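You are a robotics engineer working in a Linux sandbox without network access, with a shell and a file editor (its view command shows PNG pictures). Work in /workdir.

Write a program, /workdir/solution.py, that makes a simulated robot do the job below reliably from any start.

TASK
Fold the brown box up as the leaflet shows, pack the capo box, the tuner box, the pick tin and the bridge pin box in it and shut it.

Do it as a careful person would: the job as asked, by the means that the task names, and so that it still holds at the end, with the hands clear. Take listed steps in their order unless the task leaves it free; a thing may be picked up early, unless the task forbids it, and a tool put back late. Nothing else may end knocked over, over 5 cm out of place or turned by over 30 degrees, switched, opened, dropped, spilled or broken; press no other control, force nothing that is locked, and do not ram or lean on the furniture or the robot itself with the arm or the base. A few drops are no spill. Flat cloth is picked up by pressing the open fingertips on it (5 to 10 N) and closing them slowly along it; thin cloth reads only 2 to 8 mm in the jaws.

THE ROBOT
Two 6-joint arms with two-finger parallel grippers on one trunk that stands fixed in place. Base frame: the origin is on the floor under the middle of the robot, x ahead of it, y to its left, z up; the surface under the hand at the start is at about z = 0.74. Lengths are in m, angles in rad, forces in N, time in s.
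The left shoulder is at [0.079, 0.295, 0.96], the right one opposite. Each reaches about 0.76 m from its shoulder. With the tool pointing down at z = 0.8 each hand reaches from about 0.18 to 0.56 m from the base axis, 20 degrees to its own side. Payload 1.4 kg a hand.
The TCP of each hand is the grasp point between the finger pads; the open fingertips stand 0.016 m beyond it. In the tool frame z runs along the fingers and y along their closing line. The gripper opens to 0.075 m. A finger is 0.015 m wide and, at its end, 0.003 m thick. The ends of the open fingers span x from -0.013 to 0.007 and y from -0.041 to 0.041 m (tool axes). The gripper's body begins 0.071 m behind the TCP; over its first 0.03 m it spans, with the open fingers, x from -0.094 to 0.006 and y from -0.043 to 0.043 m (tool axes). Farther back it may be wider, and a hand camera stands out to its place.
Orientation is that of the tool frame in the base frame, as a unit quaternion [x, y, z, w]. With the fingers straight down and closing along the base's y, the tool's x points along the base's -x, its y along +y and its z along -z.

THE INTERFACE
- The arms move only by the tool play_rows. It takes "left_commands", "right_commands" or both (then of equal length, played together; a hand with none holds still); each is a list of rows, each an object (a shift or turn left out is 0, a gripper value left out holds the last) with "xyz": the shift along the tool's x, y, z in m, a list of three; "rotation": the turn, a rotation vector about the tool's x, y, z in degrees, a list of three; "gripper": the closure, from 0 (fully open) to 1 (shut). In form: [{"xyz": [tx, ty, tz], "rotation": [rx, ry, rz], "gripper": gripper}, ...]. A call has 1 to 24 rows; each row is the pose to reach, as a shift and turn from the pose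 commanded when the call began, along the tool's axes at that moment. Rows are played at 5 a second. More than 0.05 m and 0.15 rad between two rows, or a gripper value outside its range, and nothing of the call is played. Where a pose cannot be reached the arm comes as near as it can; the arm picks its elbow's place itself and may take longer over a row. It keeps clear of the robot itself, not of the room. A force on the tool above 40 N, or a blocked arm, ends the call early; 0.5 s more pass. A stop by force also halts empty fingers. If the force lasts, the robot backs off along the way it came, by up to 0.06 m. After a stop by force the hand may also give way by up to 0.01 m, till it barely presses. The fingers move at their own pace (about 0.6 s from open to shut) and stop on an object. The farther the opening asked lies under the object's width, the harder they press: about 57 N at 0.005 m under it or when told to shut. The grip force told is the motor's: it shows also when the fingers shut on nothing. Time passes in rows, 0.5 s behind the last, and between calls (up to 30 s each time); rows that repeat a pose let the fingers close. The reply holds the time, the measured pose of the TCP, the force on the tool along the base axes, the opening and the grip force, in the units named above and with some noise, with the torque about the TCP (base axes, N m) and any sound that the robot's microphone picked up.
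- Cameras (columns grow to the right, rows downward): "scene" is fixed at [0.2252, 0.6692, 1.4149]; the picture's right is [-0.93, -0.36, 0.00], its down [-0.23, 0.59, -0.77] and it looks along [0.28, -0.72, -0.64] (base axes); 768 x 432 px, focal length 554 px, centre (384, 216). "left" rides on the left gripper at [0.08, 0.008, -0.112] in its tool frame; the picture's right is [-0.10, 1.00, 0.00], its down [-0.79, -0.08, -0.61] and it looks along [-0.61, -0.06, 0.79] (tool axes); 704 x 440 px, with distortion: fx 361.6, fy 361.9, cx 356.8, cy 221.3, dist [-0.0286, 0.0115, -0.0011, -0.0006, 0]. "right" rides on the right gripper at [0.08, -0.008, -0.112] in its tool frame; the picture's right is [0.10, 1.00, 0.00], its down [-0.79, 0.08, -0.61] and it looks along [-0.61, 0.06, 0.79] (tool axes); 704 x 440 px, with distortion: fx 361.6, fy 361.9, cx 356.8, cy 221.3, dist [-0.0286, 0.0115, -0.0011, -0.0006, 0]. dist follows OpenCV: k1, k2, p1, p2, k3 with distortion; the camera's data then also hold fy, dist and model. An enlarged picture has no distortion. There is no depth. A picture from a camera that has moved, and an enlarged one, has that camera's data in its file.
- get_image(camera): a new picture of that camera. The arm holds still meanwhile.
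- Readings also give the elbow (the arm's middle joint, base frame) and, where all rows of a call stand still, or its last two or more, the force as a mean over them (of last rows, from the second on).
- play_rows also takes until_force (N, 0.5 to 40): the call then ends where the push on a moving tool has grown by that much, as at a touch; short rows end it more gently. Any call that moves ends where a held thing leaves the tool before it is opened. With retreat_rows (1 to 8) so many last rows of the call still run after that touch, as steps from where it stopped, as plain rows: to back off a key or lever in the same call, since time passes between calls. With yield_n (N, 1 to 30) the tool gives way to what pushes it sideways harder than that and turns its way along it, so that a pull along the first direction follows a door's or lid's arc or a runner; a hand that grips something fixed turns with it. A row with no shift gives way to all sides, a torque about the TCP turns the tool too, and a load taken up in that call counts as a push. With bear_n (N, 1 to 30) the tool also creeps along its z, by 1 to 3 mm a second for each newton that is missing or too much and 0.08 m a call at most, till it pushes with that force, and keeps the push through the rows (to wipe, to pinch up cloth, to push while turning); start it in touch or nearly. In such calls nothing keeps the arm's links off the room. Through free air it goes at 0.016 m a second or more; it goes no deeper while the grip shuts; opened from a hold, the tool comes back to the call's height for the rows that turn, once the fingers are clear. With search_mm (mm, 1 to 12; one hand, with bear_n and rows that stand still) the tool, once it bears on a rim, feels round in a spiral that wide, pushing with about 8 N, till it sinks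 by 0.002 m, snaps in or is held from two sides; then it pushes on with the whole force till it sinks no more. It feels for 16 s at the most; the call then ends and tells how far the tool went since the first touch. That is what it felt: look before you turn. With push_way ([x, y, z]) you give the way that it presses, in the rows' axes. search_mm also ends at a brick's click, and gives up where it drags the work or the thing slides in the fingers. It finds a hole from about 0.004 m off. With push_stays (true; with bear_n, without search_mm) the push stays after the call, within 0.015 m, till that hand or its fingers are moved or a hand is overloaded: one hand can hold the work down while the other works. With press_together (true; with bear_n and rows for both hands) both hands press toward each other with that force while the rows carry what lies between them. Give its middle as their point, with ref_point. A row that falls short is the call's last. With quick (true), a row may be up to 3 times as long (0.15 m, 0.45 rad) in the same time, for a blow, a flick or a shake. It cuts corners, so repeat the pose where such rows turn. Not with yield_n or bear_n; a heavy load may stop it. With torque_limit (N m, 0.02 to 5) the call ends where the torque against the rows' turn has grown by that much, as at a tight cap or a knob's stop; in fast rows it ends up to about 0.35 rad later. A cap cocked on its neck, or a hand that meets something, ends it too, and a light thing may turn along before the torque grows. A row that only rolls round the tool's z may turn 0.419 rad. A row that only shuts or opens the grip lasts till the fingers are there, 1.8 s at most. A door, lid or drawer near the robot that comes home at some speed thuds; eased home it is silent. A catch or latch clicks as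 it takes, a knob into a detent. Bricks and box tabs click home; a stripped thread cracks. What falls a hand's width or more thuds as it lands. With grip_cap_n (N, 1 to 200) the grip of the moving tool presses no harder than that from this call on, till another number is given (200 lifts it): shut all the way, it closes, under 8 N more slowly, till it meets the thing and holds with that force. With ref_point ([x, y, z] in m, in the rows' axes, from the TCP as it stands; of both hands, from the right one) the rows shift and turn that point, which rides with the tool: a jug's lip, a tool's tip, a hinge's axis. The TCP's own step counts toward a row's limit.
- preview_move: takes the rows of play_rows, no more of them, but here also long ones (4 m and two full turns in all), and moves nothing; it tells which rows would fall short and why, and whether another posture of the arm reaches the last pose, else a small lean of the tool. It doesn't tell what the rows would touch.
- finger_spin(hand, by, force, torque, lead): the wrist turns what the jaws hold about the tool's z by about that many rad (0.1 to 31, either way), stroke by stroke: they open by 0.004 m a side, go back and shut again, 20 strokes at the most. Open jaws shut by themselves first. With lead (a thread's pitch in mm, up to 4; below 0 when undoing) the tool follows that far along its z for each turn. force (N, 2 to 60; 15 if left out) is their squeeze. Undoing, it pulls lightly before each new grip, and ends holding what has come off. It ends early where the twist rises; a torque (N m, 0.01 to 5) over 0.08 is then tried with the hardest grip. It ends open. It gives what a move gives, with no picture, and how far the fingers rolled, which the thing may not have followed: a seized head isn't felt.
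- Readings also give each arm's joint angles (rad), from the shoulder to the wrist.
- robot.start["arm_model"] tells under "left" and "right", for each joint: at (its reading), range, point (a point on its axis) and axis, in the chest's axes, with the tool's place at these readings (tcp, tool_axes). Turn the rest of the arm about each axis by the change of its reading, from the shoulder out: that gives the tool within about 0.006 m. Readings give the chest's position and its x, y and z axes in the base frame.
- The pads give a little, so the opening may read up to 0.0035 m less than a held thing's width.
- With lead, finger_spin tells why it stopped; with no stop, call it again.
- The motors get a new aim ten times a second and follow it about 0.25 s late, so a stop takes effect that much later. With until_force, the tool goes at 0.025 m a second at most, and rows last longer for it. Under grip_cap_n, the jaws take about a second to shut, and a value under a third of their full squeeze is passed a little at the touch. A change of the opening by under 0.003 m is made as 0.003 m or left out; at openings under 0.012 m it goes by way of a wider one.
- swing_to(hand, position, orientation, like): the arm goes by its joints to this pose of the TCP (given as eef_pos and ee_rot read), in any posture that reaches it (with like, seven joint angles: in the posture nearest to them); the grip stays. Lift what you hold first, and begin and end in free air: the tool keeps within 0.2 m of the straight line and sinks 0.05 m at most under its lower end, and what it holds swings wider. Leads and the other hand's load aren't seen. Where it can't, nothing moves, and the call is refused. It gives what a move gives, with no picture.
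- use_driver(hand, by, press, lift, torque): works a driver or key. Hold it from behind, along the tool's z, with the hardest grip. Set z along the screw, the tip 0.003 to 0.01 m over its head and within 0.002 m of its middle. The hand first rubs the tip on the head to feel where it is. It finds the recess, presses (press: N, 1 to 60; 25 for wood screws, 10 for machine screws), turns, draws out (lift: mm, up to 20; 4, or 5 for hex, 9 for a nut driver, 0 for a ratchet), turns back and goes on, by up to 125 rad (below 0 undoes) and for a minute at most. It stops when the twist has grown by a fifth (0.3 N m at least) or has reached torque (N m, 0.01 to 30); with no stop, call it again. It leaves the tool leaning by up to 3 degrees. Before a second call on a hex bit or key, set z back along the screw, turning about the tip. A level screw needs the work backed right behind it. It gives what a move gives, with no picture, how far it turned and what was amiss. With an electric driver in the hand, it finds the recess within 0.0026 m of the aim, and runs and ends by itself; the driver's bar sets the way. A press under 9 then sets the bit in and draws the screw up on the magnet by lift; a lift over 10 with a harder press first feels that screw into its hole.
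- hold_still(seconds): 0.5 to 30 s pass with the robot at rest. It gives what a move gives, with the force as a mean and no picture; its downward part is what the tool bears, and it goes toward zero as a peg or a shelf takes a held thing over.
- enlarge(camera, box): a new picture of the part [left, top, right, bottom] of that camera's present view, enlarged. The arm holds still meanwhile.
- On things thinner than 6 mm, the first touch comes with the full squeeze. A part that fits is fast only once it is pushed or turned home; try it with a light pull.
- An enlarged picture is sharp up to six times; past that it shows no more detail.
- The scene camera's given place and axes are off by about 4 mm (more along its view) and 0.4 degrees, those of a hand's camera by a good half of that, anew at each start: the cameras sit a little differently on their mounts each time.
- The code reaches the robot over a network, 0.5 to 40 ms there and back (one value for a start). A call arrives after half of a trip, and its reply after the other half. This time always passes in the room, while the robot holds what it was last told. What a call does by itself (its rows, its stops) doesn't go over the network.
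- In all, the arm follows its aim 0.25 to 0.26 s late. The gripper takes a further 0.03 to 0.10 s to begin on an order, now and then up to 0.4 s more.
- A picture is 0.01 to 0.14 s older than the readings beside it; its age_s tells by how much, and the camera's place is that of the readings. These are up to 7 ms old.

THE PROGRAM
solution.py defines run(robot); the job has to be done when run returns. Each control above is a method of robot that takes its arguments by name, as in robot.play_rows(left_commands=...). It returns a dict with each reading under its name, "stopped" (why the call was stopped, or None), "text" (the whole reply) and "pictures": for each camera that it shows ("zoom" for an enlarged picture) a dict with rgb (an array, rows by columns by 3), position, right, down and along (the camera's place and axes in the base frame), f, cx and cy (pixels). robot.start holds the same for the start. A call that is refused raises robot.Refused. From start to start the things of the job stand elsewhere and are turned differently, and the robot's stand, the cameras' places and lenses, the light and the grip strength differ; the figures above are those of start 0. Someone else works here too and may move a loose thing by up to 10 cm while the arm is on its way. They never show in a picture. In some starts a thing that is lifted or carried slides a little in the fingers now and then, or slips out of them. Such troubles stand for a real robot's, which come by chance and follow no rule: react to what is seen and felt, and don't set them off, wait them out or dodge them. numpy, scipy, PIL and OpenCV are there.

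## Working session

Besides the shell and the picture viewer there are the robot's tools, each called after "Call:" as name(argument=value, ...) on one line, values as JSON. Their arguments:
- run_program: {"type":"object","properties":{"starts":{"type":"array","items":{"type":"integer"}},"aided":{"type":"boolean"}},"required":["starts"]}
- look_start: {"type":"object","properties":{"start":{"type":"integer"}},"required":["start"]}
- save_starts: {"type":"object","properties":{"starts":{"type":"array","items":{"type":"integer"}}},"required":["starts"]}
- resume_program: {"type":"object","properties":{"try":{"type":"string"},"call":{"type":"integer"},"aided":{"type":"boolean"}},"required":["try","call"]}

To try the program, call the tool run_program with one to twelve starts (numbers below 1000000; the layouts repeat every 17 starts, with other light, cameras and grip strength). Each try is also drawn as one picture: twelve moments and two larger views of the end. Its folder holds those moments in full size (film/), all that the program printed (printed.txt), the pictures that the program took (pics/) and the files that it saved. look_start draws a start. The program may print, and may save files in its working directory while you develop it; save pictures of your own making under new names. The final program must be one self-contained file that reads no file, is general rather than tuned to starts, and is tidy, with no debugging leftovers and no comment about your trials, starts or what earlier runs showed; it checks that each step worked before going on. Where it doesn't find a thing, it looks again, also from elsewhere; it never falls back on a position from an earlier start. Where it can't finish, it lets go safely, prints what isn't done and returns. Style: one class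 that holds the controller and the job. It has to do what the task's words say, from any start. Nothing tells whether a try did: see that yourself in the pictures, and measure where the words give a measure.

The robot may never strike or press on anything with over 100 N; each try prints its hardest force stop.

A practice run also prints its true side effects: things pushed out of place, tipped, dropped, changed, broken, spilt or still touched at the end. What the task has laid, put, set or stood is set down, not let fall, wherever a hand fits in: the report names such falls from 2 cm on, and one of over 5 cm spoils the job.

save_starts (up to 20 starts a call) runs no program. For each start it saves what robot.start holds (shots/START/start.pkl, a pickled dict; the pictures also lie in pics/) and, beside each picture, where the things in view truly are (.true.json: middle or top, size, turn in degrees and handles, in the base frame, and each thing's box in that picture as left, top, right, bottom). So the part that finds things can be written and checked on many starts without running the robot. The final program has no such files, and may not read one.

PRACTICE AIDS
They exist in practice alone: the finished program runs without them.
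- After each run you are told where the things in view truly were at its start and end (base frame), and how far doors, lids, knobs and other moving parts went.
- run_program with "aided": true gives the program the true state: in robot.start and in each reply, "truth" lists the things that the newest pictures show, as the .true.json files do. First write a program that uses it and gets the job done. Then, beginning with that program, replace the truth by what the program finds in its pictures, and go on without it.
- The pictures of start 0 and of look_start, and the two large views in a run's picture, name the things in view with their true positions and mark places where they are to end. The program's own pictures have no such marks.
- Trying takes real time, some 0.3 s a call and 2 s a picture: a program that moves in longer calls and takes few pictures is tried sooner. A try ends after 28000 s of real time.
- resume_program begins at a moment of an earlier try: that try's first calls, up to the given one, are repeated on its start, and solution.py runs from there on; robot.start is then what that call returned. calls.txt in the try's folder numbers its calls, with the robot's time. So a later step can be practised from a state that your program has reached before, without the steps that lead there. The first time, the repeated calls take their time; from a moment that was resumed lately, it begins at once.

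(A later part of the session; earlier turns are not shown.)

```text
truly, parts that move: brown box right side turns from 90 (shut) to 0 (open) degrees: 0 at the start, 0 to 160 on the way, 89.3 at the end; brown box right front ear turns from 90 (shut) to 0 (open) degrees: -0 at the start, -75.3 to 159.1 on the way, 89.6 at the end; brown box left front ear turns from 90 (shut) to 0 (open) degrees: -0 at the start, -77.1 to 158 on the way, 89.6 at the end; brown box left side turns from 90 (shut) to 0 (open) degrees: 0 at the start, 0 to 160.4 on the way, 89 at the end; brown box front wall turns from 90 (shut) to 0 (open) degrees: -0 at the start, -5.4 to 90.7 on the way, 89.4 at the end; brown box wall top turns from 90 (shut) to 0 (open) degrees: -0 at the start, -1 to 84.9 on the way, 83.1 at the end; brown box inner wall turns from 90 (shut) to 0 (open) degrees: 0 at the start, -1.1 to 129.4 on the way, 95.9 at the end; brown box right back ear turns from 90 (shut) to 0 (open) degrees: 0 at the start, -75.2 to 166.6 on the way, 89.3 at the end
The box is folded, packed and shut.
end c451 t=703 box 388 -34 z741 yaw 0 tilt 0 Rwing=88 Rside=89 Lwing=88 Lside=89 Rfear=90 Lfear=90 top=83 lid=92 Rbear=89 tuck=87 back=87
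TRIES {} troubles ()

start 101: the program ran to its end; ended at 681 s after 420 calls; force stops 0; side effects: none; picture: runs/149_start101/film.png
truly, at the start (base frame, m): brown box middle [0.365, -0.007, 0.741], turned -110.0 degrees; capo box middle [0.275, 0.288, 0.749], turned -57.0 degrees; brown box inside top [0.367, -0.007, 0.743], turned -110.0 degrees; tuner box middle [0.254, -0.183, 0.749], turned 90.0 degrees; pick tin middle [0.292, 0.203, 0.748], turned -23.0 degrees; bridge pin box middle [0.359, -0.271, 0.748], turned 155.0 degrees; brown box left front ear middle [0.314, 0.128, 0.741], turned to -0.0 degrees (shut 90.0, open 0.0); brown box right side middle [0.328, -0.109, 0.741], turned to 0.0 degrees (shut 90.0, open 0.0); brown box right front ear middle [0.239, -0.077, 0.741], turned to -0.0 degrees (shut 90.0, open 0.0); brown box left side middle [0.403, 0.096, 0.741], turned to 0.0 degrees (shut 90.0, open 0.0); brown box front wall middle [0.279, 0.025, 0.741], turned to -0.0 degrees (shut 90.0, open 0.0); brown box wall top middle [0.255, 0.034, 0.741], turned to -0.0 degrees (shut 90.0, open 0.0); brown box right back ear middle [0.414, -0.14, 0.741], turned to 0.0 degrees (shut 90.0, open 0.0); brown box inner wall middle [0.231, 0.042, 0.741], turned to 0.0 degrees (shut 90.0, open 0.0); brown box back wall middle [0.452, -0.038, 0.741], turned to -0.0 degrees (shut 90.0, open 0.0); brown box left back ear middle [0.488, 0.064, 0.741], turned to 0.0 degrees (shut 90.0, open 0.0)
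truly, at the end (base frame, m): brown box middle [0.397, 0.008, 0.741], turned -90.0 degrees; brown box left lid wing middle [0.402, 0.091, 0.771], turned to 89.3 degrees (shut 90.0, open 0.0); brown box right lid wing middle [0.401, -0.074, 0.771], turned to 88.5 degrees (shut 90.0, open 0.0); brown box left side middle [0.398, 0.095, 0.764], turned to 89.2 degrees (shut 90.0, open 0.0); brown box right side middle [0.396, -0.078, 0.764], turned to 89.1 degrees (shut 90.0, open 0.0); brown box left front ear middle [0.332, 0.067, 0.764], turned to 89.6 degrees (shut 90.0, open 0.0); brown box right front ear middle [0.331, -0.049, 0.764], turned to 89.6 degrees (shut 90.0, open 0.0); brown box wall top middle [0.331, 0.009, 0.787], turned to 84.4 degrees (shut 90.0, open 0.0); brown box lid middle [0.404, 0.008, 0.788], turned to 91.9 degrees (shut 90.0, open 0.0); brown box lid flap middle [0.339, 0.009, 0.771], turned to 87.5 degrees (shut 90.0, open 0.0); brown box inner wall middle [0.335, 0.009, 0.765], turned to 94.7 degrees (shut 90.0, open 0.0); brown box front wall middle [0.328, 0.009, 0.764], turned to 89.4 degrees (shut 90.0, open 0.0); brown box back wall middle [0.467, 0.008, 0.764], turned to 87.1 degrees (shut 90.0, open 0.0); power plug middle [0.36, -0.341, 0.746], turned -90.0 degrees; fret brush middle [0.442, 0.367, 0.76], turned -6.0 degrees; graphite bottle middle [0.512, 0.347, 0.769], turned -90.0 degrees
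truly, parts that move: brown box left front ear turns from 90 (shut) to 0 (open) degrees: -0 at the start, -78.7 to 162.3 on the way, 89.6 at the end; brown box right side turns from 90 (shut) to 0 (open) degrees: 0 at the start, 0 to 160.3 on the way, 89.1 at the end; brown box right front ear turns from 90 (shut) to 0 (open) degrees: -0 at the start, -76.6 to 160.9 on the way, 89.6 at the end; brown box left side turns from 90 (shut) to 0 (open) degrees: 0 at the start, 0 to 160.9 on the way, 89.2 at the end; brown box front wall turns from 90 (shut) to 0 (open) degrees: -0 at the start, -3.5 to 90.7 on the way, 89.4 at the end; brown box wall top turns from 90 (shut) to 0 (open) degrees: -0 at the start, -1 to 86 on the way, 84.4 at the end; brown box right back ear turns from 90 (shut) to 0 (open) degrees: 0 at the start, -76.6 to 167.7 on the way, 89.3 at the end; brown box inner wall turns from 90 (shut) to 0 (open) degrees: 0 at the start, -1.4 to 129.6 on the way, 94.7 at the end
The box is folded, packed and shut.
end c420 t=681 box 397 8 z741 yaw 0 tilt 0 Lwing=89 Rwing=88 Lside=89 Rside=89 Lfear=90 Rfear=90 top=84 lid=92 Lbear=89 tuck=88 back=88
TRIES {} troubles ()

start 102: the program ran to its end; ended at 746 s after 469 calls; force stops 0; side effects: none; picture: runs/149_start102/film.png
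truly, at the start (base frame, m): brown box middle [0.412, 0.05, 0.741], turned -84.0 degrees; capo box middle [0.492, 0.26, 0.749], turned -39.0 degrees; brown box inside top [0.414, 0.05, 0.743], turned -84.0 degrees; tuner box middle [0.325, -0.184, 0.749], turned -121.0 degrees; pick tin middle [0.646, 0.278, 0.748], turned -124.0 degrees; bridge pin box middle [0.654, -0.116, 0.748], turned 15.0 degrees; power lead middle [0.352, -0.488, 0.743]; brown box left side middle [0.4, 0.159, 0.741], turned to 0.0 degrees (shut 90.0, open 0.0); brown box left front ear middle [0.306, 0.148, 0.741], turned to -0.0 degrees (shut 90.0, open 0.0); patch lead middle [0.352, -0.4, 0.743]; power plug middle [0.46, -0.509, 0.746], turned -90.0 degrees; power plug middle [0.46, -0.467, 0.746], turned -90.0 degrees; patch plug middle [0.47, -0.421, 0.747], turned -90.0 degrees; brown box left back ear middle [0.491, 0.168, 0.741], turned to 0.0 degrees (shut 90.0, open 0.0); brown box front wall middle [0.321, 0.04, 0.741], turned to -0.0 degrees (shut 90.0, open 0.0); brown box wall top middle [0.295, 0.037, 0.741], turned to -0.0 degrees (shut 90.0, open 0.0)
truly, at the end (base frame, m): brown box middle [0.392, 0.037, 0.741], turned -88.0 degrees; bridge pin box middle [0.365, -0.007, 0.751], turned 92.0 degrees; brown box left lid wing middle [0.393, 0.119, 0.772], turned to 89.9 degrees (shut 90.0, open 0.0); brown box right lid wing middle [0.399, -0.045, 0.772], turned to 89.6 degrees (shut 90.0, open 0.0); brown box left side middle [0.389, 0.124, 0.764], turned to 89.2 degrees (shut 90.0, open 0.0); brown box right side middle [0.395, -0.05, 0.764], turned to 89.0 degrees (shut 90.0, open 0.0); brown box right front ear middle [0.328, -0.023, 0.764], turned to 89.6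 degrees (shut 90.0, open 0.0); brown box left front ear middle [0.324, 0.093, 0.764], turned to 89.6 degrees (shut 90.0, open 0.0); brown box wall top middle [0.326, 0.035, 0.787], turned to 83.7 degrees (shut 90.0, open 0.0); brown box lid middle [0.399, 0.038, 0.788], turned to 91.3 degrees (shut 90.0, open 0.0); brown box lid flap middle [0.334, 0.035, 0.772], turned to 88.0 degrees (shut 90.0, open 0.0); brown box inner wall middle [0.329, 0.035, 0.765], turned to 95.3 degrees (shut 90.0, open 0.0); brown box front wall middle [0.322, 0.035, 0.764], turned to 89.4 degrees (shut 90.0, open 0.0); brown box back wall middle [0.462, 0.04, 0.764], turned to 87.0 degrees (shut 90.0, open 0.0); power lead middle [0.352, -0.312, 0.743]; power plug middle [0.46, -0.291, 0.746], turned -90.0 degrees
truly, parts that move: brown box left side turns from 90 (shut) to 0 (open) degrees: 0 at the start, 0 to 160 on the way, 89.2 at the end; brown box left front ear turns from 90 (shut) to 0 (open) degrees: -0 at the start, -75.5 to 161.4 on the way, 89.6 at the end; brown box left back ear turns from 90 (shut) to 0 (open) degrees: 0 at the start, -75.4 to 167 on the way, 89.3 at the end; brown box front wall turns from 90 (shut) to 0 (open) degrees: -0 at the start, -4 to 90.7 on the way, 89.4 at the end; brown box wall top turns from 90 (shut) to 0 (open) degrees: -0 at the start, -1.3 to 85.2 on the way, 83.7 at the end; brown box right front ear turns from 90 (shut) to 0 (open) degrees: -0 at the start, -77.9 to 163 on the way, 89.6 at the end; brown box right side turns from 90 (shut) to 0 (open) degrees: 0 at the start, 0 to 160.7 on the way, 89 at the end; brown box inner wall turns from 90 (shut) to 0 (open) degrees: 0 at the start, -1.5 to 129.5 on the way, 95.3 at the end
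The box is folded, packed and shut.
end c469 t=746 box 392 37 z741 yaw 2 tilt 0 Lwing=90 Rwing=90 Lside=89 Rside=89 Rfear=90 Lfear=90 top=84 lid=91 Lbear=89 tuck=88 back=88
TRIES {'packing the pick tin': 2, 'packing the bridge pin box': 3} troubles ()

start 103: the program ran to its end; ended at 710 s after 442 calls; force stops 0; side effects: none; picture: runs/149_start103/film.png
truly, at the start (base frame, m): brown box middle [0.463, 0.014, 0.741], turned -99.0 degrees; capo box middle [0.413, 0.232, 0.749], turned -27.0 degrees; brown box inside top [0.465, 0.013, 0.743], turned -99.0 degrees; tuner box middle [0.37, -0.255, 0.749], turned 92.0 degrees; pick tin middle [0.612, 0.182, 0.748], turned -154.0 degrees; bridge pin box middle [0.57, -0.189, 0.748], turned -2.0 degrees; brown box left front ear middle [0.386, 0.136, 0.741], turned to -0.0 degrees (shut 90.0, open 0.0); brown box right front ear middle [0.353, -0.08, 0.741], turned to -0.0 degrees (shut 90.0, open 0.0); brown box left side middle [0.479, 0.122, 0.741], turned to 0.0 degrees (shut 90.0, open 0.0); brown box wall top middle [0.347, 0.031, 0.741], turned to -0.0 degrees (shut 90.0, open 0.0); brown box inner wall middle [0.321, 0.035, 0.741], turned to 0.0 degrees (shut 90.0, open 0.0); brown box right side middle [0.447, -0.094, 0.741], turned to 0.0 degrees (shut 90.0, open 0.0); brown box front wall middle [0.372, 0.027, 0.741], turned to -0.0 degrees (shut 90.0, open 0.0); brown box left back ear middle [0.569, 0.108, 0.741], turned to 0.0 degrees (shut 90.0, open 0.0); brown box right back ear middle [0.537, -0.108, 0.741], turned to 0.0 degrees (shut 90.0, open 0.0); brown box back wall middle [0.554, 0.0, 0.741], turned to -0.0 degrees (shut 90.0, open 0.0)
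truly, at the end (base frame, m): brown box middle [0.391, 0.014, 0.741], turned -90.0 degrees; brown box left lid wing middle [0.395, 0.097, 0.769], turned to 87.5 degrees (shut 90.0, open 0.0); brown box left side middle [0.39, 0.101, 0.764], turned to 89.2 degrees (shut 90.0, open 0.0); brown box right lid wing middle [0.396, -0.068, 0.769], turned to 87.5 degrees (shut 90.0, open 0.0); brown box right side middle [0.392, -0.072, 0.764], turned to 89.2 degrees (shut 90.0, open 0.0); brown box left front ear middle [0.325, 0.072, 0.764], turned to 89.6 degrees (shut 90.0, open 0.0); brown box right front ear middle [0.326, -0.044, 0.764], turned to 89.6 degrees (shut 90.0, open 0.0); brown box wall top middle [0.325, 0.014, 0.787], turned to 84.6 degrees (shut 90.0, open 0.0); brown box lid middle [0.398, 0.014, 0.786], turned to 93.0 degrees (shut 90.0, open 0.0); brown box lid flap middle [0.333, 0.014, 0.768], turned to 86.5 degrees (shut 90.0, open 0.0); brown box inner wall middle [0.329, 0.014, 0.765], turned to 94.5 degrees (shut 90.0, open 0.0); brown box front wall middle [0.322, 0.014, 0.764], turned to 89.4 degrees (shut 90.0, open 0.0); brown box back wall middle [0.461, 0.015, 0.764], turned to 87.2 degrees (shut 90.0, open 0.0); power lead middle [0.352, -0.362, 0.743]; power plug middle [0.46, -0.341, 0.746], turned -90.0 degrees; fret brush middle [0.542, 0.367, 0.76], turned -6.0 degrees
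truly, parts that move: brown box left front ear turns from 90 (shut) to 0 (open) degrees: -0 at the start, -78.7 to 163.7 on the way, 89.6 at the end; brown box right front ear turns from 90 (shut) to 0 (open) degrees: -0 at the start, -76.3 to 160.1 on the way, 89.6 at the end; brown box left side turns from 90 (shut) to 0 (open) degrees: 0 at the start, 0 to 160.9 on the way, 89.2 at the end; brown box wall top turns from 90 (shut) to 0 (open) degrees: -0 at the start, -1.2 to 86.2 on the way, 84.6 at the end; brown box inner wall turns from 90 (shut) to 0 (open) degrees: 0 at the start, -1.5 to 126.9 on the way, 94.5 at the end; brown box right side turns from 90 (shut) to 0 (open) degrees: 0 at the start, 0 to 160.2 on the way, 89.2 at the end; brown box front wall turns from 90 (shut) to 0 (open) degrees: -0 at the start, -4.1 to 90.7 on the way, 89.4 at the end; brown box left back ear turns from 90 (shut) to 0 (open) degrees: 0 at the start, -78.7 to 168.7 on the way, 89.3 at the end
Trouble with packing the tuner box: the tuner box is not between the fingers
The box is folded, packed and shut.
end c442 t=710 box 391 14 z741 yaw 0 tilt 0 Lwing=88 Lside=89 Rwing=88 Rside=89 Lfear=90 Rfear=90 top=85 lid=93 Lbear=89 Rbear=89 back=88
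TRIES {'packing the tuner box': 2, 'packing the pick tin': 2} troubles ('packing the tuner box',)

start 104: the program ran to its end; ended at 734 s after 472 calls; force stops 0; side effects: none; picture: runs/149_start104/film.png
truly, at the start (base frame, m): brown box middle [0.346, 0.003, 0.741], turned -83.0 degrees; capo box middle [0.338, 0.235, 0.749], turned -43.0 degrees; brown box inside top [0.348, 0.003, 0.743], turned -83.0 degrees; tuner box middle [0.463, -0.219, 0.749], turned -173.0 degrees; pick tin middle [0.497, 0.214, 0.748], turned -40.0 degrees; bridge pin box middle [0.541, -0.212, 0.748], turned -83.0 degrees; patch plug middle [0.37, -0.521, 0.747], turned -90.0 degrees; patch plug middle [0.37, -0.479, 0.747], turned -90.0 degrees; power plug middle [0.36, -0.567, 0.746], turned -90.0 degrees; patch lead middle [0.252, -0.5, 0.743]; power plug middle [0.36, -0.609, 0.746], turned -90.0 degrees; power plug middle [0.36, -0.433, 0.746], turned -90.0 degrees; power lead middle [0.252, -0.588, 0.743]; power plug middle [0.36, -0.391, 0.746], turned -90.0 degrees; power lead middle [0.252, -0.412, 0.743]; brown box left front ear middle [0.24, 0.1, 0.741], turned to -0.0 degrees (shut 90.0, open 0.0)
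truly, at the end (base frame, m): brown box middle [0.383, 0.005, 0.741], turned -90.0 degrees; brown box left lid wing middle [0.387, 0.087, 0.77], turned to 90.3 degrees (shut 90.0, open 0.0); brown box left side middle [0.383, 0.092, 0.764], turned to 89.4 degrees (shut 90.0, open 0.0); brown box right lid wing middle [0.387, -0.077, 0.77], turned to 88.7 degrees (shut 90.0, open 0.0); brown box right side middle [0.382, -0.082, 0.764], turned to 89.1 degrees (shut 90.0, open 0.0); brown box left front ear middle [0.317, 0.064, 0.764], turned to 89.6 degrees (shut 90.0, open 0.0); brown box right front ear middle [0.317, -0.053, 0.764], turned to 89.6 degrees (shut 90.0, open 0.0); brown box wall top middle [0.317, 0.006, 0.787], turned to 82.9 degrees (shut 90.0, open 0.0); brown box lid middle [0.39, 0.005, 0.787], turned to 92.5 degrees (shut 90.0, open 0.0); brown box lid flap middle [0.325, 0.005, 0.769], turned to 87.0 degrees (shut 90.0, open 0.0); brown box inner wall middle [0.321, 0.005, 0.765], turned to 96.1 degrees (shut 90.0, open 0.0); brown box front wall middle [0.313, 0.006, 0.764], turned to 89.4 degrees (shut 90.0, open 0.0); brown box back wall middle [0.453, 0.005, 0.764], turned to 87.1 degrees (shut 90.0, open 0.0); fret brush middle [0.442, 0.317, 0.76], turned -6.0 degrees; graphite bottle middle [0.512, 0.297, 0.769], turned -90.0 degrees; fretboard oil bottle middle [0.512, 0.357, 0.779], turned -90.0 degrees
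truly, parts that move: brown box left front ear turns from 90 (shut) to 0 (open) degrees: -0 at the start, -72.7 to 158.7 on the way, 89.6 at the end; brown box left side turns from 90 (shut) to 0 (open) degrees: 0 at the start, 0 to 159.3 on the way, 89.4 at the end; brown box right side turns from 90 (shut) to 0 (open) degrees: 0 at the start, 0 to 160.5 on the way, 89.1 at the end; brown box right front ear turns from 90 (shut) to 0 (open) degrees: -0 at the start, -77.4 to 161.6 on the way, 89.6 at the end; brown box left back ear turns from 90 (shut) to 0 (open) degrees: 0 at the start, -72.7 to 168.1 on the way, 89.3 at the end; brown box right back ear turns from 90 (shut) to 0 (open) degrees: 0 at the start, -74.3 to 168.8 on the way, 89.4 at the end; brown box front wall turns from 90 (shut) to 0 (open) degrees: -0 at the start, -3.9 to 90.7 on the way, 89.4 at the end; brown box left lid wing turns from 90 (shut) to 0 (open) degrees: 0 at the start, 0 to 161.6 on the way, 90.3 at the end
Trouble with packing the capo box: the capo box is not between the fingers
The box is folded, packed and shut.
end c472 t=734 box 383 5 z741 yaw 0 tilt 0 Lwing=90 Lside=89 Rwing=89 Rside=89 Lfear=90 Rfear=90 top=83 lid=92 tuck=87 inner=96 front=89 back=88
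TRIES {'packing the capo box': 2} troubles ('packing the capo box',)

start 105: the program ran to its end; ended at 695 s after 426 calls; force stops 0; side effects: none; picture: runs/149_start105/film.png
truly, at the start (base frame, m): brown box middle [0.424, 0.08, 0.741], turned -80.0 degrees; capo box middle [0.275, 0.27, 0.749], turned 171.0 degrees; brown box inside top [0.426, 0.08, 0.743], turned -80.0 degrees; tuner box middle [0.459, -0.15, 0.749], turned 166.0 degrees; pick tin middle [0.374, 0.27, 0.748], turned 146.0 degrees; bridge pin box middle [0.34, -0.145, 0.748], turned -74.0 degrees; brown box right front ear middle [0.351, -0.044, 0.741], turned to -0.0 degrees (shut 90.0, open 0.0); brown box right side middle [0.443, -0.028, 0.741], turned to 0.0 degrees (shut 90.0, open 0.0); brown box left front ear middle [0.313, 0.171, 0.741], turned to -0.0 degrees (shut 90.0, open 0.0); brown box inner wall middle [0.283, 0.055, 0.741], turned to 0.0 degrees (shut 90.0, open 0.0); brown box wall top middle [0.309, 0.059, 0.741], turned to -0.0 degrees (shut 90.0, open 0.0); brown box front wall middle [0.334, 0.064, 0.741], turned to -0.0 degrees (shut 90.0, open 0.0); brown box left side middle [0.405, 0.187, 0.741], turned to 0.0 degrees (shut 90.0, open 0.0); power plug middle [0.41, -0.291, 0.746], turned -90.0 degrees; power lead middle [0.303, -0.312, 0.743]; brown box right back ear middle [0.533, -0.011, 0.741], turned to 0.0 degrees (shut 90.0, open 0.0)
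truly, at the end (base frame, m): brown box middle [0.384, 0.033, 0.741], turned -91.0 degrees; brown box left lid wing middle [0.389, 0.115, 0.77], turned to 90.0 degrees (shut 90.0, open 0.0); brown box left side middle [0.385, 0.12, 0.764], turned to 89.4 degrees (shut 90.0, open 0.0); brown box right lid wing middle [0.387, -0.049, 0.77], turned to 88.0 degrees (shut 90.0, open 0.0); brown box right side middle [0.382, -0.054, 0.764], turned to 89.2 degrees (shut 90.0, open 0.0); brown box left front ear middle [0.319, 0.092, 0.764], turned to 89.6 degrees (shut 90.0, open 0.0); brown box right front ear middle [0.317, -0.024, 0.764], turned to 89.6 degrees (shut 90.0, open 0.0); brown box wall top middle [0.318, 0.034, 0.787], turned to 83.6 degrees (shut 90.0, open 0.0); brown box lid middle [0.391, 0.033, 0.786], turned to 92.9 degrees (shut 90.0, open 0.0); brown box lid flap middle [0.326, 0.034, 0.768], turned to 86.6 degrees (shut 90.0, open 0.0); brown box inner wall middle [0.322, 0.034, 0.765], turned to 95.5 degrees (shut 90.0, open 0.0); brown box front wall middle [0.314, 0.034, 0.764], turned to 89.4 degrees (shut 90.0, open 0.0); brown box back wall middle [0.454, 0.032, 0.764], turned to 87.2 degrees (shut 90.0, open 0.0); power plug middle [0.41, -0.291, 0.746], turned -90.0 degrees; power lead middle [0.303, -0.312, 0.743]; power plug middle [0.41, -0.333, 0.746], turned -90.0 degrees
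truly, parts that move: brown box right front ear turns from 90 (shut) to 0 (open) degrees: -0 at the start, -78 to 162 on the way, 89.6 at the end; brown box right side turns from 90 (shut) to 0 (open) degrees: 0 at the start, 0 to 160.7 on the way, 89.2 at the end; brown box left front ear turns from 90 (shut) to 0 (open) degrees: -0 at the start, -76.4 to 162 on the way, 89.6 at the end; brown box inner wall turns from 90 (shut) to 0 (open) degrees: 0 at the start, -1.4 to 127.6 on the way, 95.5 at the end; brown box wall top turns from 90 (shut) to 0 (open) degrees: -0 at the start, -1.2 to 85.1 on the way, 83.6 at the end; brown box front wall turns from 90 (shut) to 0 (open) degrees: -0 at the start, -3.8 to 90.7 on the way, 89.4 at the end; brown box left side turns from 90 (shut) to 0 (open) degrees: 0 at the start, 0 to 160.2 on the way, 89.4 at the end; brown box right back ear turns from 90 (shut) to 0 (open) degrees: 0 at the start, -78 to 170.4 on the way, 89.4 at the end
The box is folded, packed and shut.
end c426 t=695 box 384 33 z741 yaw -1 tilt 0 Lwing=90 Lside=89 Rwing=88 Rside=89 Lfear=90 Rfear=90 top=84 lid=93 Lbear=89 Rbear=89 back=88
TRIES {} troubles ()

start 106: the program ran to its end; ended at 713 s after 438 calls; force stops 0; side effects: none; picture: runs/149_start106/film.png
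truly, at the start (base frame, m): brown box middle [0.331, 0.044, 0.741], turned -97.0 degrees; capo box middle [0.36, 0.239, 0.749], turned 56.0 degrees; brown box inside top [0.333, 0.043, 0.743], turned -97.0 degrees; tuner box middle [0.347, -0.193, 0.749], turned 51.0 degrees; pick tin middle [0.51, 0.216, 0.748], turned 73.0 degrees; bridge pin box middle [0.484, -0.191, 0.748], turned -86.0 degrees; brown box right side middle [0.318, -0.065, 0.741], turned to 0.0 degrees (shut 90.0, open 0.0); brown box right back ear middle [0.409, -0.076, 0.741], turned to 0.0 degrees (shut 90.0, open 0.0); brown box right front ear middle [0.225, -0.053, 0.741], turned to -0.0 degrees (shut 90.0, open 0.0); brown box back wall middle [0.423, 0.032, 0.741], turned to -0.0 degrees (shut 90.0, open 0.0); brown box front wall middle [0.24, 0.055, 0.741], turned to -0.0 degrees (shut 90.0, open 0.0); brown box right lid wing middle [0.499, -0.077, 0.741], turned to 0.0 degrees (shut 90.0, open 0.0); brown box wall top middle [0.215, 0.058, 0.741], turned to -0.0 degrees (shut 90.0, open 0.0); brown box left front ear middle [0.251, 0.163, 0.741], turned to -0.0 degrees (shut 90.0, open 0.0); brown box inner wall middle [0.189, 0.061, 0.741], turned to 0.0 degrees (shut 90.0, open 0.0); brown box left side middle [0.345, 0.152, 0.741], turned to 0.0 degrees (shut 90.0, open 0.0)
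truly, at the end (base frame, m): brown box middle [0.395, 0.042, 0.741], turned -91.0 degrees; capo box middle [0.365, 0.076, 0.752], turned -90.0 degrees; brown box left lid wing middle [0.4, 0.124, 0.77], turned to 90.3 degrees (shut 90.0, open 0.0); brown box right lid wing middle [0.398, -0.04, 0.77], turned to 90.3 degrees (shut 90.0, open 0.0); brown box left side middle [0.396, 0.129, 0.764], turned to 89.1 degrees (shut 90.0, open 0.0); brown box right side middle [0.394, -0.044, 0.764], turned to 89.1 degrees (shut 90.0, open 0.0); brown box left front ear middle [0.329, 0.101, 0.764], turned to 89.6 degrees (shut 90.0, open 0.0); brown box right front ear middle [0.328, -0.015, 0.764], turned to 89.6 degrees (shut 90.0, open 0.0); brown box wall top middle [0.329, 0.043, 0.787], turned to 83.2 degrees (shut 90.0, open 0.0); brown box lid middle [0.402, 0.042, 0.787], turned to 92.2 degrees (shut 90.0, open 0.0); brown box lid flap middle [0.337, 0.043, 0.77], turned to 87.2 degrees (shut 90.0, open 0.0); brown box inner wall middle [0.332, 0.043, 0.765], turned to 95.8 degrees (shut 90.0, open 0.0); brown box front wall middle [0.325, 0.043, 0.764], turned to 89.4 degrees (shut 90.0, open 0.0); brown box back wall middle [0.465, 0.042, 0.764], turned to 87.1 degrees (shut 90.0, open 0.0); fret brush middle [0.442, 0.367, 0.76], turned -6.0 degrees; graphite bottle middle [0.512, 0.347, 0.769], turned -90.0 degrees
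truly, parts that move: brown box right side turns from 90 (shut) to 0 (open) degrees: 0 at the start, 0 to 160.1 on the way, 89.1 at the end; brown box right back ear turns from 90 (shut) to 0 (open) degrees: 0 at the start, -73.5 to 168.7 on the way, 89.4 at the end; brown box right front ear turns from 90 (shut) to 0 (open) degrees: -0 at the start, -76 to 157.6 on the way, 89.6 at the end; brown box back wall turns from 90 (shut) to 0 (open) degrees: -0 at the start, -0.3 to 90.5 on the way, 87.1 at the end; brown box front wall turns from 90 (shut) to 0 (open) degrees: -0 at the start, -4.3 to 90.7 on the way, 89.4 at the end; brown box right lid wing turns from 90 (shut) to 0 (open) degrees: 0 at the start, -0.5 to 164.1 on the way, 90.3 at the end; brown box wall top turns from 90 (shut) to 0 (open) degrees: -0 at the start, -1.1 to 84.8 on the way, 83.2 at the end; brown box left front ear turns from 90 (shut) to 0 (open) degrees: -0 at the start, -77.3 to 160.9 on the way, 89.6 at the end
Trouble with packing the bridge pin box: the bridge pin box is not where it was
The box is folded, packed and shut.
end c438 t=713 box 395 42 z741 yaw -1 tilt 0 Lwing=90 Rwing=90 Lside=89 Rside=89 Lfear=90 Rfear=90 top=83 lid=92 Lbear=89 tuck=87 inner=96 front=89 back=88
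TRIES {'packing the bridge pin box': 2} troubles ('packing the bridge pin box',)

start 107: the program ran to its end; ended at 659 s after 421 calls; force stops 0; side effects: none; picture: runs/149_start107/film.png
truly, at the start (base frame, m): brown box middle [0.425, 0.002, 0.741], turned -89.0 degrees; capo box middle [0.453, 0.193, 0.749], turned -90.0 degrees; brown box inside top [0.426, 0.002, 0.743], turned -89.0 degrees; tuner box middle [0.411, -0.316, 0.749], turned 5.0 degrees; pick tin middle [0.238, 0.211, 0.748], turned 145.0 degrees; bridge pin box middle [0.415, -0.202, 0.748], turned 52.0 degrees; brown box left front ear middle [0.328, 0.109, 0.741], turned to -0.0 degrees (shut 90.0, open 0.0); brown box right front ear middle [0.333, -0.109, 0.741], turned to -0.0 degrees (shut 90.0, open 0.0); brown box front wall middle [0.333, 0.0, 0.741], turned to -0.0 degrees (shut 90.0, open 0.0); brown box wall top middle [0.307, -0.001, 0.741], turned to -0.0 degrees (shut 90.0, open 0.0); brown box inner wall middle [0.282, -0.002, 0.741], turned to 0.0 degrees (shut 90.0, open 0.0); brown box left side middle [0.422, 0.111, 0.741], turned to 0.0 degrees (shut 90.0, open 0.0); brown box right side middle [0.427, -0.107, 0.741], turned to 0.0 degrees (shut 90.0, open 0.0); brown box left back ear middle [0.513, 0.113, 0.741], turned to 0.0 degrees (shut 90.0, open 0.0); brown box right back ear middle [0.519, -0.105, 0.741], turned to 0.0 degrees (shut 90.0, open 0.0); brown box back wall middle [0.517, 0.004, 0.741], turned to -0.0 degrees (shut 90.0, open 0.0)
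truly, at the end (base frame, m): brown box middle [0.388, -0.007, 0.741], turned -89.0 degrees; brown box right lid wing middle [0.393, -0.089, 0.77], turned to 88.6 degrees (shut 90.0, open 0.0); brown box left lid wing middle [0.391, 0.076, 0.77], turned to 87.8 degrees (shut 90.0, open 0.0); brown box right side middle [0.389, -0.094, 0.764], turned to 89.4 degrees (shut 90.0, open 0.0); brown box left side middle [0.387, 0.079, 0.764], turned to 90.1 degrees (shut 90.0, open 0.0); brown box right front ear middle [0.323, -0.066, 0.764], turned to 89.6 degrees (shut 90.0, open 0.0); brown box left front ear middle [0.321, 0.05, 0.764], turned to 89.6 degrees (shut 90.0, open 0.0); brown box wall top middle [0.322, -0.008, 0.787], turned to 84.1 degrees (shut 90.0, open 0.0); brown box lid middle [0.395, -0.007, 0.787], turned to 92.4 degrees (shut 90.0, open 0.0); brown box lid flap middle [0.33, -0.008, 0.769], turned to 87.1 degrees (shut 90.0, open 0.0); brown box inner wall middle [0.326, -0.008, 0.765], turned to 95.0 degrees (shut 90.0, open 0.0); brown box front wall middle [0.319, -0.008, 0.764], turned to 89.4 degrees (shut 90.0, open 0.0); brown box back wall middle [0.458, -0.006, 0.764], turned to 87.1 degrees (shut 90.0, open 0.0); fret brush middle [0.492, 0.317, 0.76], turned -6.0 degrees; power plug middle [0.41, -0.391, 0.746], turned -90.0 degrees; graphite bottle middle [0.562, 0.297, 0.769], turned -90.0 degrees
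truly, parts that move: brown box left front ear turns from 90 (shut) to 0 (open) degrees: -0 at the start, -78.3 to 162.2 on the way, 89.6 at the end; brown box right front ear turns from 90 (shut) to 0 (open) degrees: -0 at the start, -77.3 to 161.5 on the way, 89.6 at the end; brown box front wall turns from 90 (shut) to 0 (open) degrees: -0 at the start, -4.8 to 90.7 on the way, 89.4 at the end; brown box wall top turns from 90 (shut) to 0 (open) degrees: -0 at the start, -1.3 to 85.7 on the way, 84.1 at the end; brown box inner wall turns from 90 (shut) to 0 (open) degrees: 0 at the start, -1.7 to 133.2 on the way, 95 at the end; brown box left side turns from 90 (shut) to 0 (open) degrees: 0 at the start, 0 to 160.8 on the way, 90.1 at the end; brown box right side turns from 90 (shut) to 0 (open) degrees: 0 at the start, 0 to 160.5 on the way, 89.4 at the end; brown box left back ear turns from 90 (shut) to 0 (open) degrees: 0 at the start, -78.3 to 170.1 on the way, 89.4 at the end
The box is folded, packed and shut.
end c421 t=659 box 388 -7 z741 yaw 1 tilt 0 Rwing=89 Lwing=88 Rside=89 Lside=90 Rfear=90 Lfear=90 top=84 lid=92 Rbear=89 Lbear=89 back=88
TRIES {} troubles ()

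start 108: the program ran to its end; ended at 228 s after 141 calls; force stops 0; side effects: none; picture: runs/149_start108/film.png
truly, at the start (base frame, m): brown box middle [0.39, -0.003, 0.741], turned -98.0 degrees; capo box middle [0.272, 0.23, 0.749], turned 118.0 degrees; brown box inside top [0.391, -0.003, 0.743], turned -98.0 degrees; tuner box middle [0.324, -0.281, 0.749], turned 13.0 degrees; pick tin middle [0.458, 0.201, 0.748], turned 67.0 degrees; bridge pin box middle [0.443, -0.197, 0.748], turned -74.0 degrees; brown box left front ear middle [0.311, 0.118, 0.741], turned to -0.0 degrees (shut 90.0, open 0.0); brown box right front ear middle [0.282, -0.098, 0.741], turned to -0.0 degrees (shut 90.0, open 0.0); brown box right side middle [0.375, -0.111, 0.741], turned to 0.0 degrees (shut 90.0, open 0.0); brown box left side middle [0.404, 0.105, 0.741], turned to 0.0 degrees (shut 90.0, open 0.0); brown box front wall middle [0.299, 0.009, 0.741], turned to -0.0 degrees (shut 90.0, open 0.0); brown box wall top middle [0.273, 0.013, 0.741], turned to -0.0 degrees (shut 90.0, open 0.0); brown box inner wall middle [0.248, 0.016, 0.741], turned to 0.0 degrees (shut 90.0, open 0.0); brown box right back ear middle [0.466, -0.123, 0.741], turned to 0.0 degrees (shut 90.0, open 0.0); brown box left back ear middle [0.495, 0.093, 0.741], turned to 0.0 degrees (shut 90.0, open 0.0); brown box back wall middle [0.481, -0.015, 0.741], turned to -0.0 degrees (shut 90.0, open 0.0)
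truly, at the end (base frame, m): brown box middle [0.39, -0.003, 0.741], turned -98.0 degrees; capo box middle [0.272, 0.23, 0.749], turned 118.0 degrees; brown box inside top [0.391, -0.003, 0.743], turned -98.0 degrees; tuner box middle [0.324, -0.281, 0.749], turned 13.0 degrees; pick tin middle [0.458, 0.201, 0.748], turned 67.0 degrees; bridge pin box middle [0.443, -0.197, 0.748], turned -74.0 degrees; brown box left front ear middle [0.311, 0.118, 0.741], turned to -0.0 degrees (shut 90.0, open 0.0); brown box right front ear middle [0.282, -0.098, 0.741], turned to -0.0 degrees (shut 90.0, open 0.0); brown box right side middle [0.375, -0.111, 0.741], turned to 0.0 degrees (shut 90.0, open 0.0); brown box left side middle [0.404, 0.105, 0.741], turned to 0.0 degrees (shut 90.0, open 0.0); brown box wall top middle [0.273, 0.013, 0.741], turned to -0.0 degrees (shut 90.0, open 0.0); brown box front wall middle [0.299, 0.009, 0.741], turned to -0.0 degrees (shut 90.0, open 0.0); brown box inner wall middle [0.248, 0.016, 0.741], turned to 0.0 degrees (shut 90.0, open 0.0); brown box right back ear middle [0.466, -0.123, 0.741], turned to 0.0 degrees (shut 90.0, open 0.0); power lead middle [0.302, -0.362, 0.743]; brown box left back ear middle [0.495, 0.093, 0.741], turned to 0.0 degrees (shut 90.0, open 0.0)
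truly, parts that move: brown box left front ear turns from 90 (shut) to 0 (open) degrees: -0 at the start, -0 to -0 on the way, -0 at the end; brown box right front ear turns from 90 (shut) to 0 (open) degrees: -0 at the start, -0 to -0 on the way, -0 at the end; brown box right side turns from 90 (shut) to 0 (open) degrees: 0 at the start, 0 to 0 on the way, 0 at the end; brown box left side turns from 90 (shut) to 0 (open) degrees: 0 at the start, 0 to 0 on the way, 0 at the end; brown box front wall turns from 90 (shut) to 0 (open) degrees: -0 at the start, -0 to -0 on the way, -0 at the end; brown box wall top turns from 90 (shut) to 0 (open) degrees: -0 at the start, -0 to -0 on the way, -0 at the end; brown box inner wall turns from 90 (shut) to 0 (open) degrees: 0 at the start, 0 to 0 on the way, 0 at the end; brown box right back ear turns from 90 (shut) to 0 (open) degrees: 0 at the start, 0 to 0 on the way, 0 at the end
Trouble with the calibration: the views of the blank do not agree
Trouble with the calibration: the views of the blank do not agree
Trouble with the calibration: the views of the blank do not agree
Gave up: the calibration failed again and again. Not done: drawing the blank out, the right side, the left side, placing the box, the left ears, the right ears, creasing the ends, the front wall, the tabs, placing the tray, the lid, the left wing, the right wing, the tuck, squaring the front wall, placing the open box, packing the capo box, packing the tuner box, packing the pick tin, packing the bridge pin box, placing the full box, shutting the lid, pressing the lid home
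end c141 t=228 box 390 -3 z741 yaw -8 tilt 0 
TRIES {} troubles ('the calibration', 'the calibration', 'the calibration')

start 109: the program ran to its end; ended at 694 s after 437 calls; force stops 0; side effects: none; picture: runs/149_start109/film.png
truly, at the start (base frame, m): brown box middle [0.432, 0.007, 0.741], turned -76.0 degrees; capo box middle [0.38, 0.234, 0.749], turned 122.0 degrees; brown box inside top [0.434, 0.007, 0.743], turned -76.0 degrees; tuner box middle [0.301, -0.233, 0.749], turned -83.0 degrees; pick tin middle [0.501, 0.218, 0.748], turned -35.0 degrees; bridge pin box middle [0.485, -0.235, 0.748], turned 132.0 degrees; brown box right front ear middle [0.367, -0.122, 0.741], turned to -0.0 degrees (shut 90.0, open 0.0); care case middle [0.337, 0.517, 0.756], turned -90.0 degrees; brown box inner wall middle [0.294, -0.028, 0.741], turned to 0.0 degrees (shut 90.0, open 0.0); brown box wall top middle [0.318, -0.022, 0.741], turned to -0.0 degrees (shut 90.0, open 0.0); brown box front wall middle [0.343, -0.016, 0.741], turned to -0.0 degrees (shut 90.0, open 0.0); brown box right side middle [0.459, -0.099, 0.741], turned to 0.0 degrees (shut 90.0, open 0.0); power lead middle [0.302, -0.362, 0.743]; wax pot middle [0.487, 0.457, 0.765], turned -90.0 degrees; power plug middle [0.41, -0.341, 0.746], turned -90.0 degrees; fret brush middle [0.492, 0.367, 0.76], turned -6.0 degrees
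truly, at the end (base frame, m): brown box middle [0.39, 0.003, 0.741], turned -91.0 degrees; brown box left lid wing middle [0.395, 0.085, 0.77], turned to 89.2 degrees (shut 90.0, open 0.0); brown box left side middle [0.391, 0.09, 0.764], turned to 89.1 degrees (shut 90.0, open 0.0); brown box right lid wing middle [0.393, -0.08, 0.77], turned to 89.0 degrees (shut 90.0, open 0.0); brown box right side middle [0.388, -0.084, 0.764], turned to 89.1 degrees (shut 90.0, open 0.0); brown box left front ear middle [0.325, 0.062, 0.764], turned to 89.6 degrees (shut 90.0, open 0.0); brown box right front ear middle [0.323, -0.054, 0.764], turned to 89.6 degrees (shut 90.0, open 0.0); brown box wall top middle [0.324, 0.004, 0.787], turned to 83.4 degrees (shut 90.0, open 0.0); brown box lid middle [0.397, 0.003, 0.787], turned to 92.3 degrees (shut 90.0, open 0.0); brown box lid flap middle [0.332, 0.004, 0.77], turned to 87.1 degrees (shut 90.0, open 0.0); brown box inner wall middle [0.328, 0.004, 0.765], turned to 95.6 degrees (shut 90.0, open 0.0); brown box front wall middle [0.321, 0.004, 0.764], turned to 89.4 degrees (shut 90.0, open 0.0); brown box back wall middle [0.46, 0.002, 0.764], turned to 87.1 degrees (shut 90.0, open 0.0); power plug middle [0.41, -0.341, 0.746], turned -90.0 degrees; power lead middle [0.302, -0.362, 0.743]; power plug middle [0.41, -0.383, 0.746], turned -90.0 degrees
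truly, parts that move: brown box right front ear turns from 90 (shut) to 0 (open) degrees: -0 at the start, -78.9 to 162.3 on the way, 89.6 at the end; brown box inner wall turns from 90 (shut) to 0 (open) degrees: 0 at the start, -1.5 to 129.2 on the way, 95.6 at the end; brown box wall top turns from 90 (shut) to 0 (open) degrees: -0 at the start, -1 to 85.1 on the way, 83.4 at the end; brown box front wall turns from 90 (shut) to 0 (open) degrees: -0 at the start, -4.5 to 90.7 on the way, 89.4 at the end; brown box right side turns from 90 (shut) to 0 (open) degrees: 0 at the start, 0 to 161.1 on the way, 89.1 at the end; brown box left front ear turns from 90 (shut) to 0 (open) degrees: -0 at the start, -76.2 to 159.9 on the way, 89.6 at the end; brown box left side turns from 90 (shut) to 0 (open) degrees: 0 at the start, 0 to 160.1 on the way, 89.1 at the end; brown box left back ear turns from 90 (shut) to 0 (open) degrees: 0 at the start, -76.2 to 168.9 on the way, 89.3 at the end
The box is folded, packed and shut.
end c437 t=694 box 390 3 z741 yaw -1 tilt 0 Lwing=89 Lside=89 Rwing=89 Rside=89 Lfear=90 Rfear=90 top=83 lid=92 Lbear=89 Rbear=89 tuck=87 inner=96 back=88
TRIES {} troubles ()
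```

```bash
cd /workdir; ls runs/149_start108/ runs/149_start108/pics | head -60; cat runs/149_start108/log.txt | head -60; wc -l fin/*.py
```

```text
runs/149_start108/:
calls.txt
film
film.png
log.txt
pics
printed.txt
solution.py

runs/149_start108/pics:
000_left.json
000_left.png
000_right.json
000_right.png
000_scene.json
000_scene.png
005_left.json
005_left.png
006_right.json
006_right.png
010_left.json
010_left.png
012_left.json
012_left.png
015_left.json
015_left.png
017_left.json
017_left.png
020_left.json
020_left.png
022_left.json
022_left.png
024_left.json
024_left.png
027_left.json
027_left.png
031_right.json
031_right.png
033_right.json
033_right.png
036_right.json
036_right.png
038_right.json
038_right.png
041_right.json
041_right.png
043_right.json
043_right.png
046_right.json
046_right.png
048_right.json
048_right.png
064_left.json
064_left.png
065_right.json
065_right.png
069_left.json
069_left.png
071_left.json
071_left.png
== the calibration 
Trouble with the calibration: the views of the blank do not agree
== the calibration 
Trouble with the calibration: the views of the blank do not agree
== the calibration 
Trouble with the calibration: the views of the blank do not agree
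Gave up: the calibration failed again and again. Not done: drawing the blank out, the right side, the left side, placing the box, the left ears, the right ears, creasing the ends, the front wall, the tabs, placing the tray, the lid, the left wing, the right wing, the tuck, squaring the front wall, placing the open box, packing the capo box, packing the tuner box, packing the pick tin, packing the bridge pin box, placing the full box, shutting the lid, pressing the lid home
end c141 t=228 box 390 -3 z741 yaw -8 tilt 0 
TRIES {} troubles ('the calibration', 'the calibration', 'the calibration')
   521 fin/1geo.py
   112 fin/2poses.py
   952 fin/3class.py
   188 fin/9dev.py
     3 fin/opts.py
  1776 total
```

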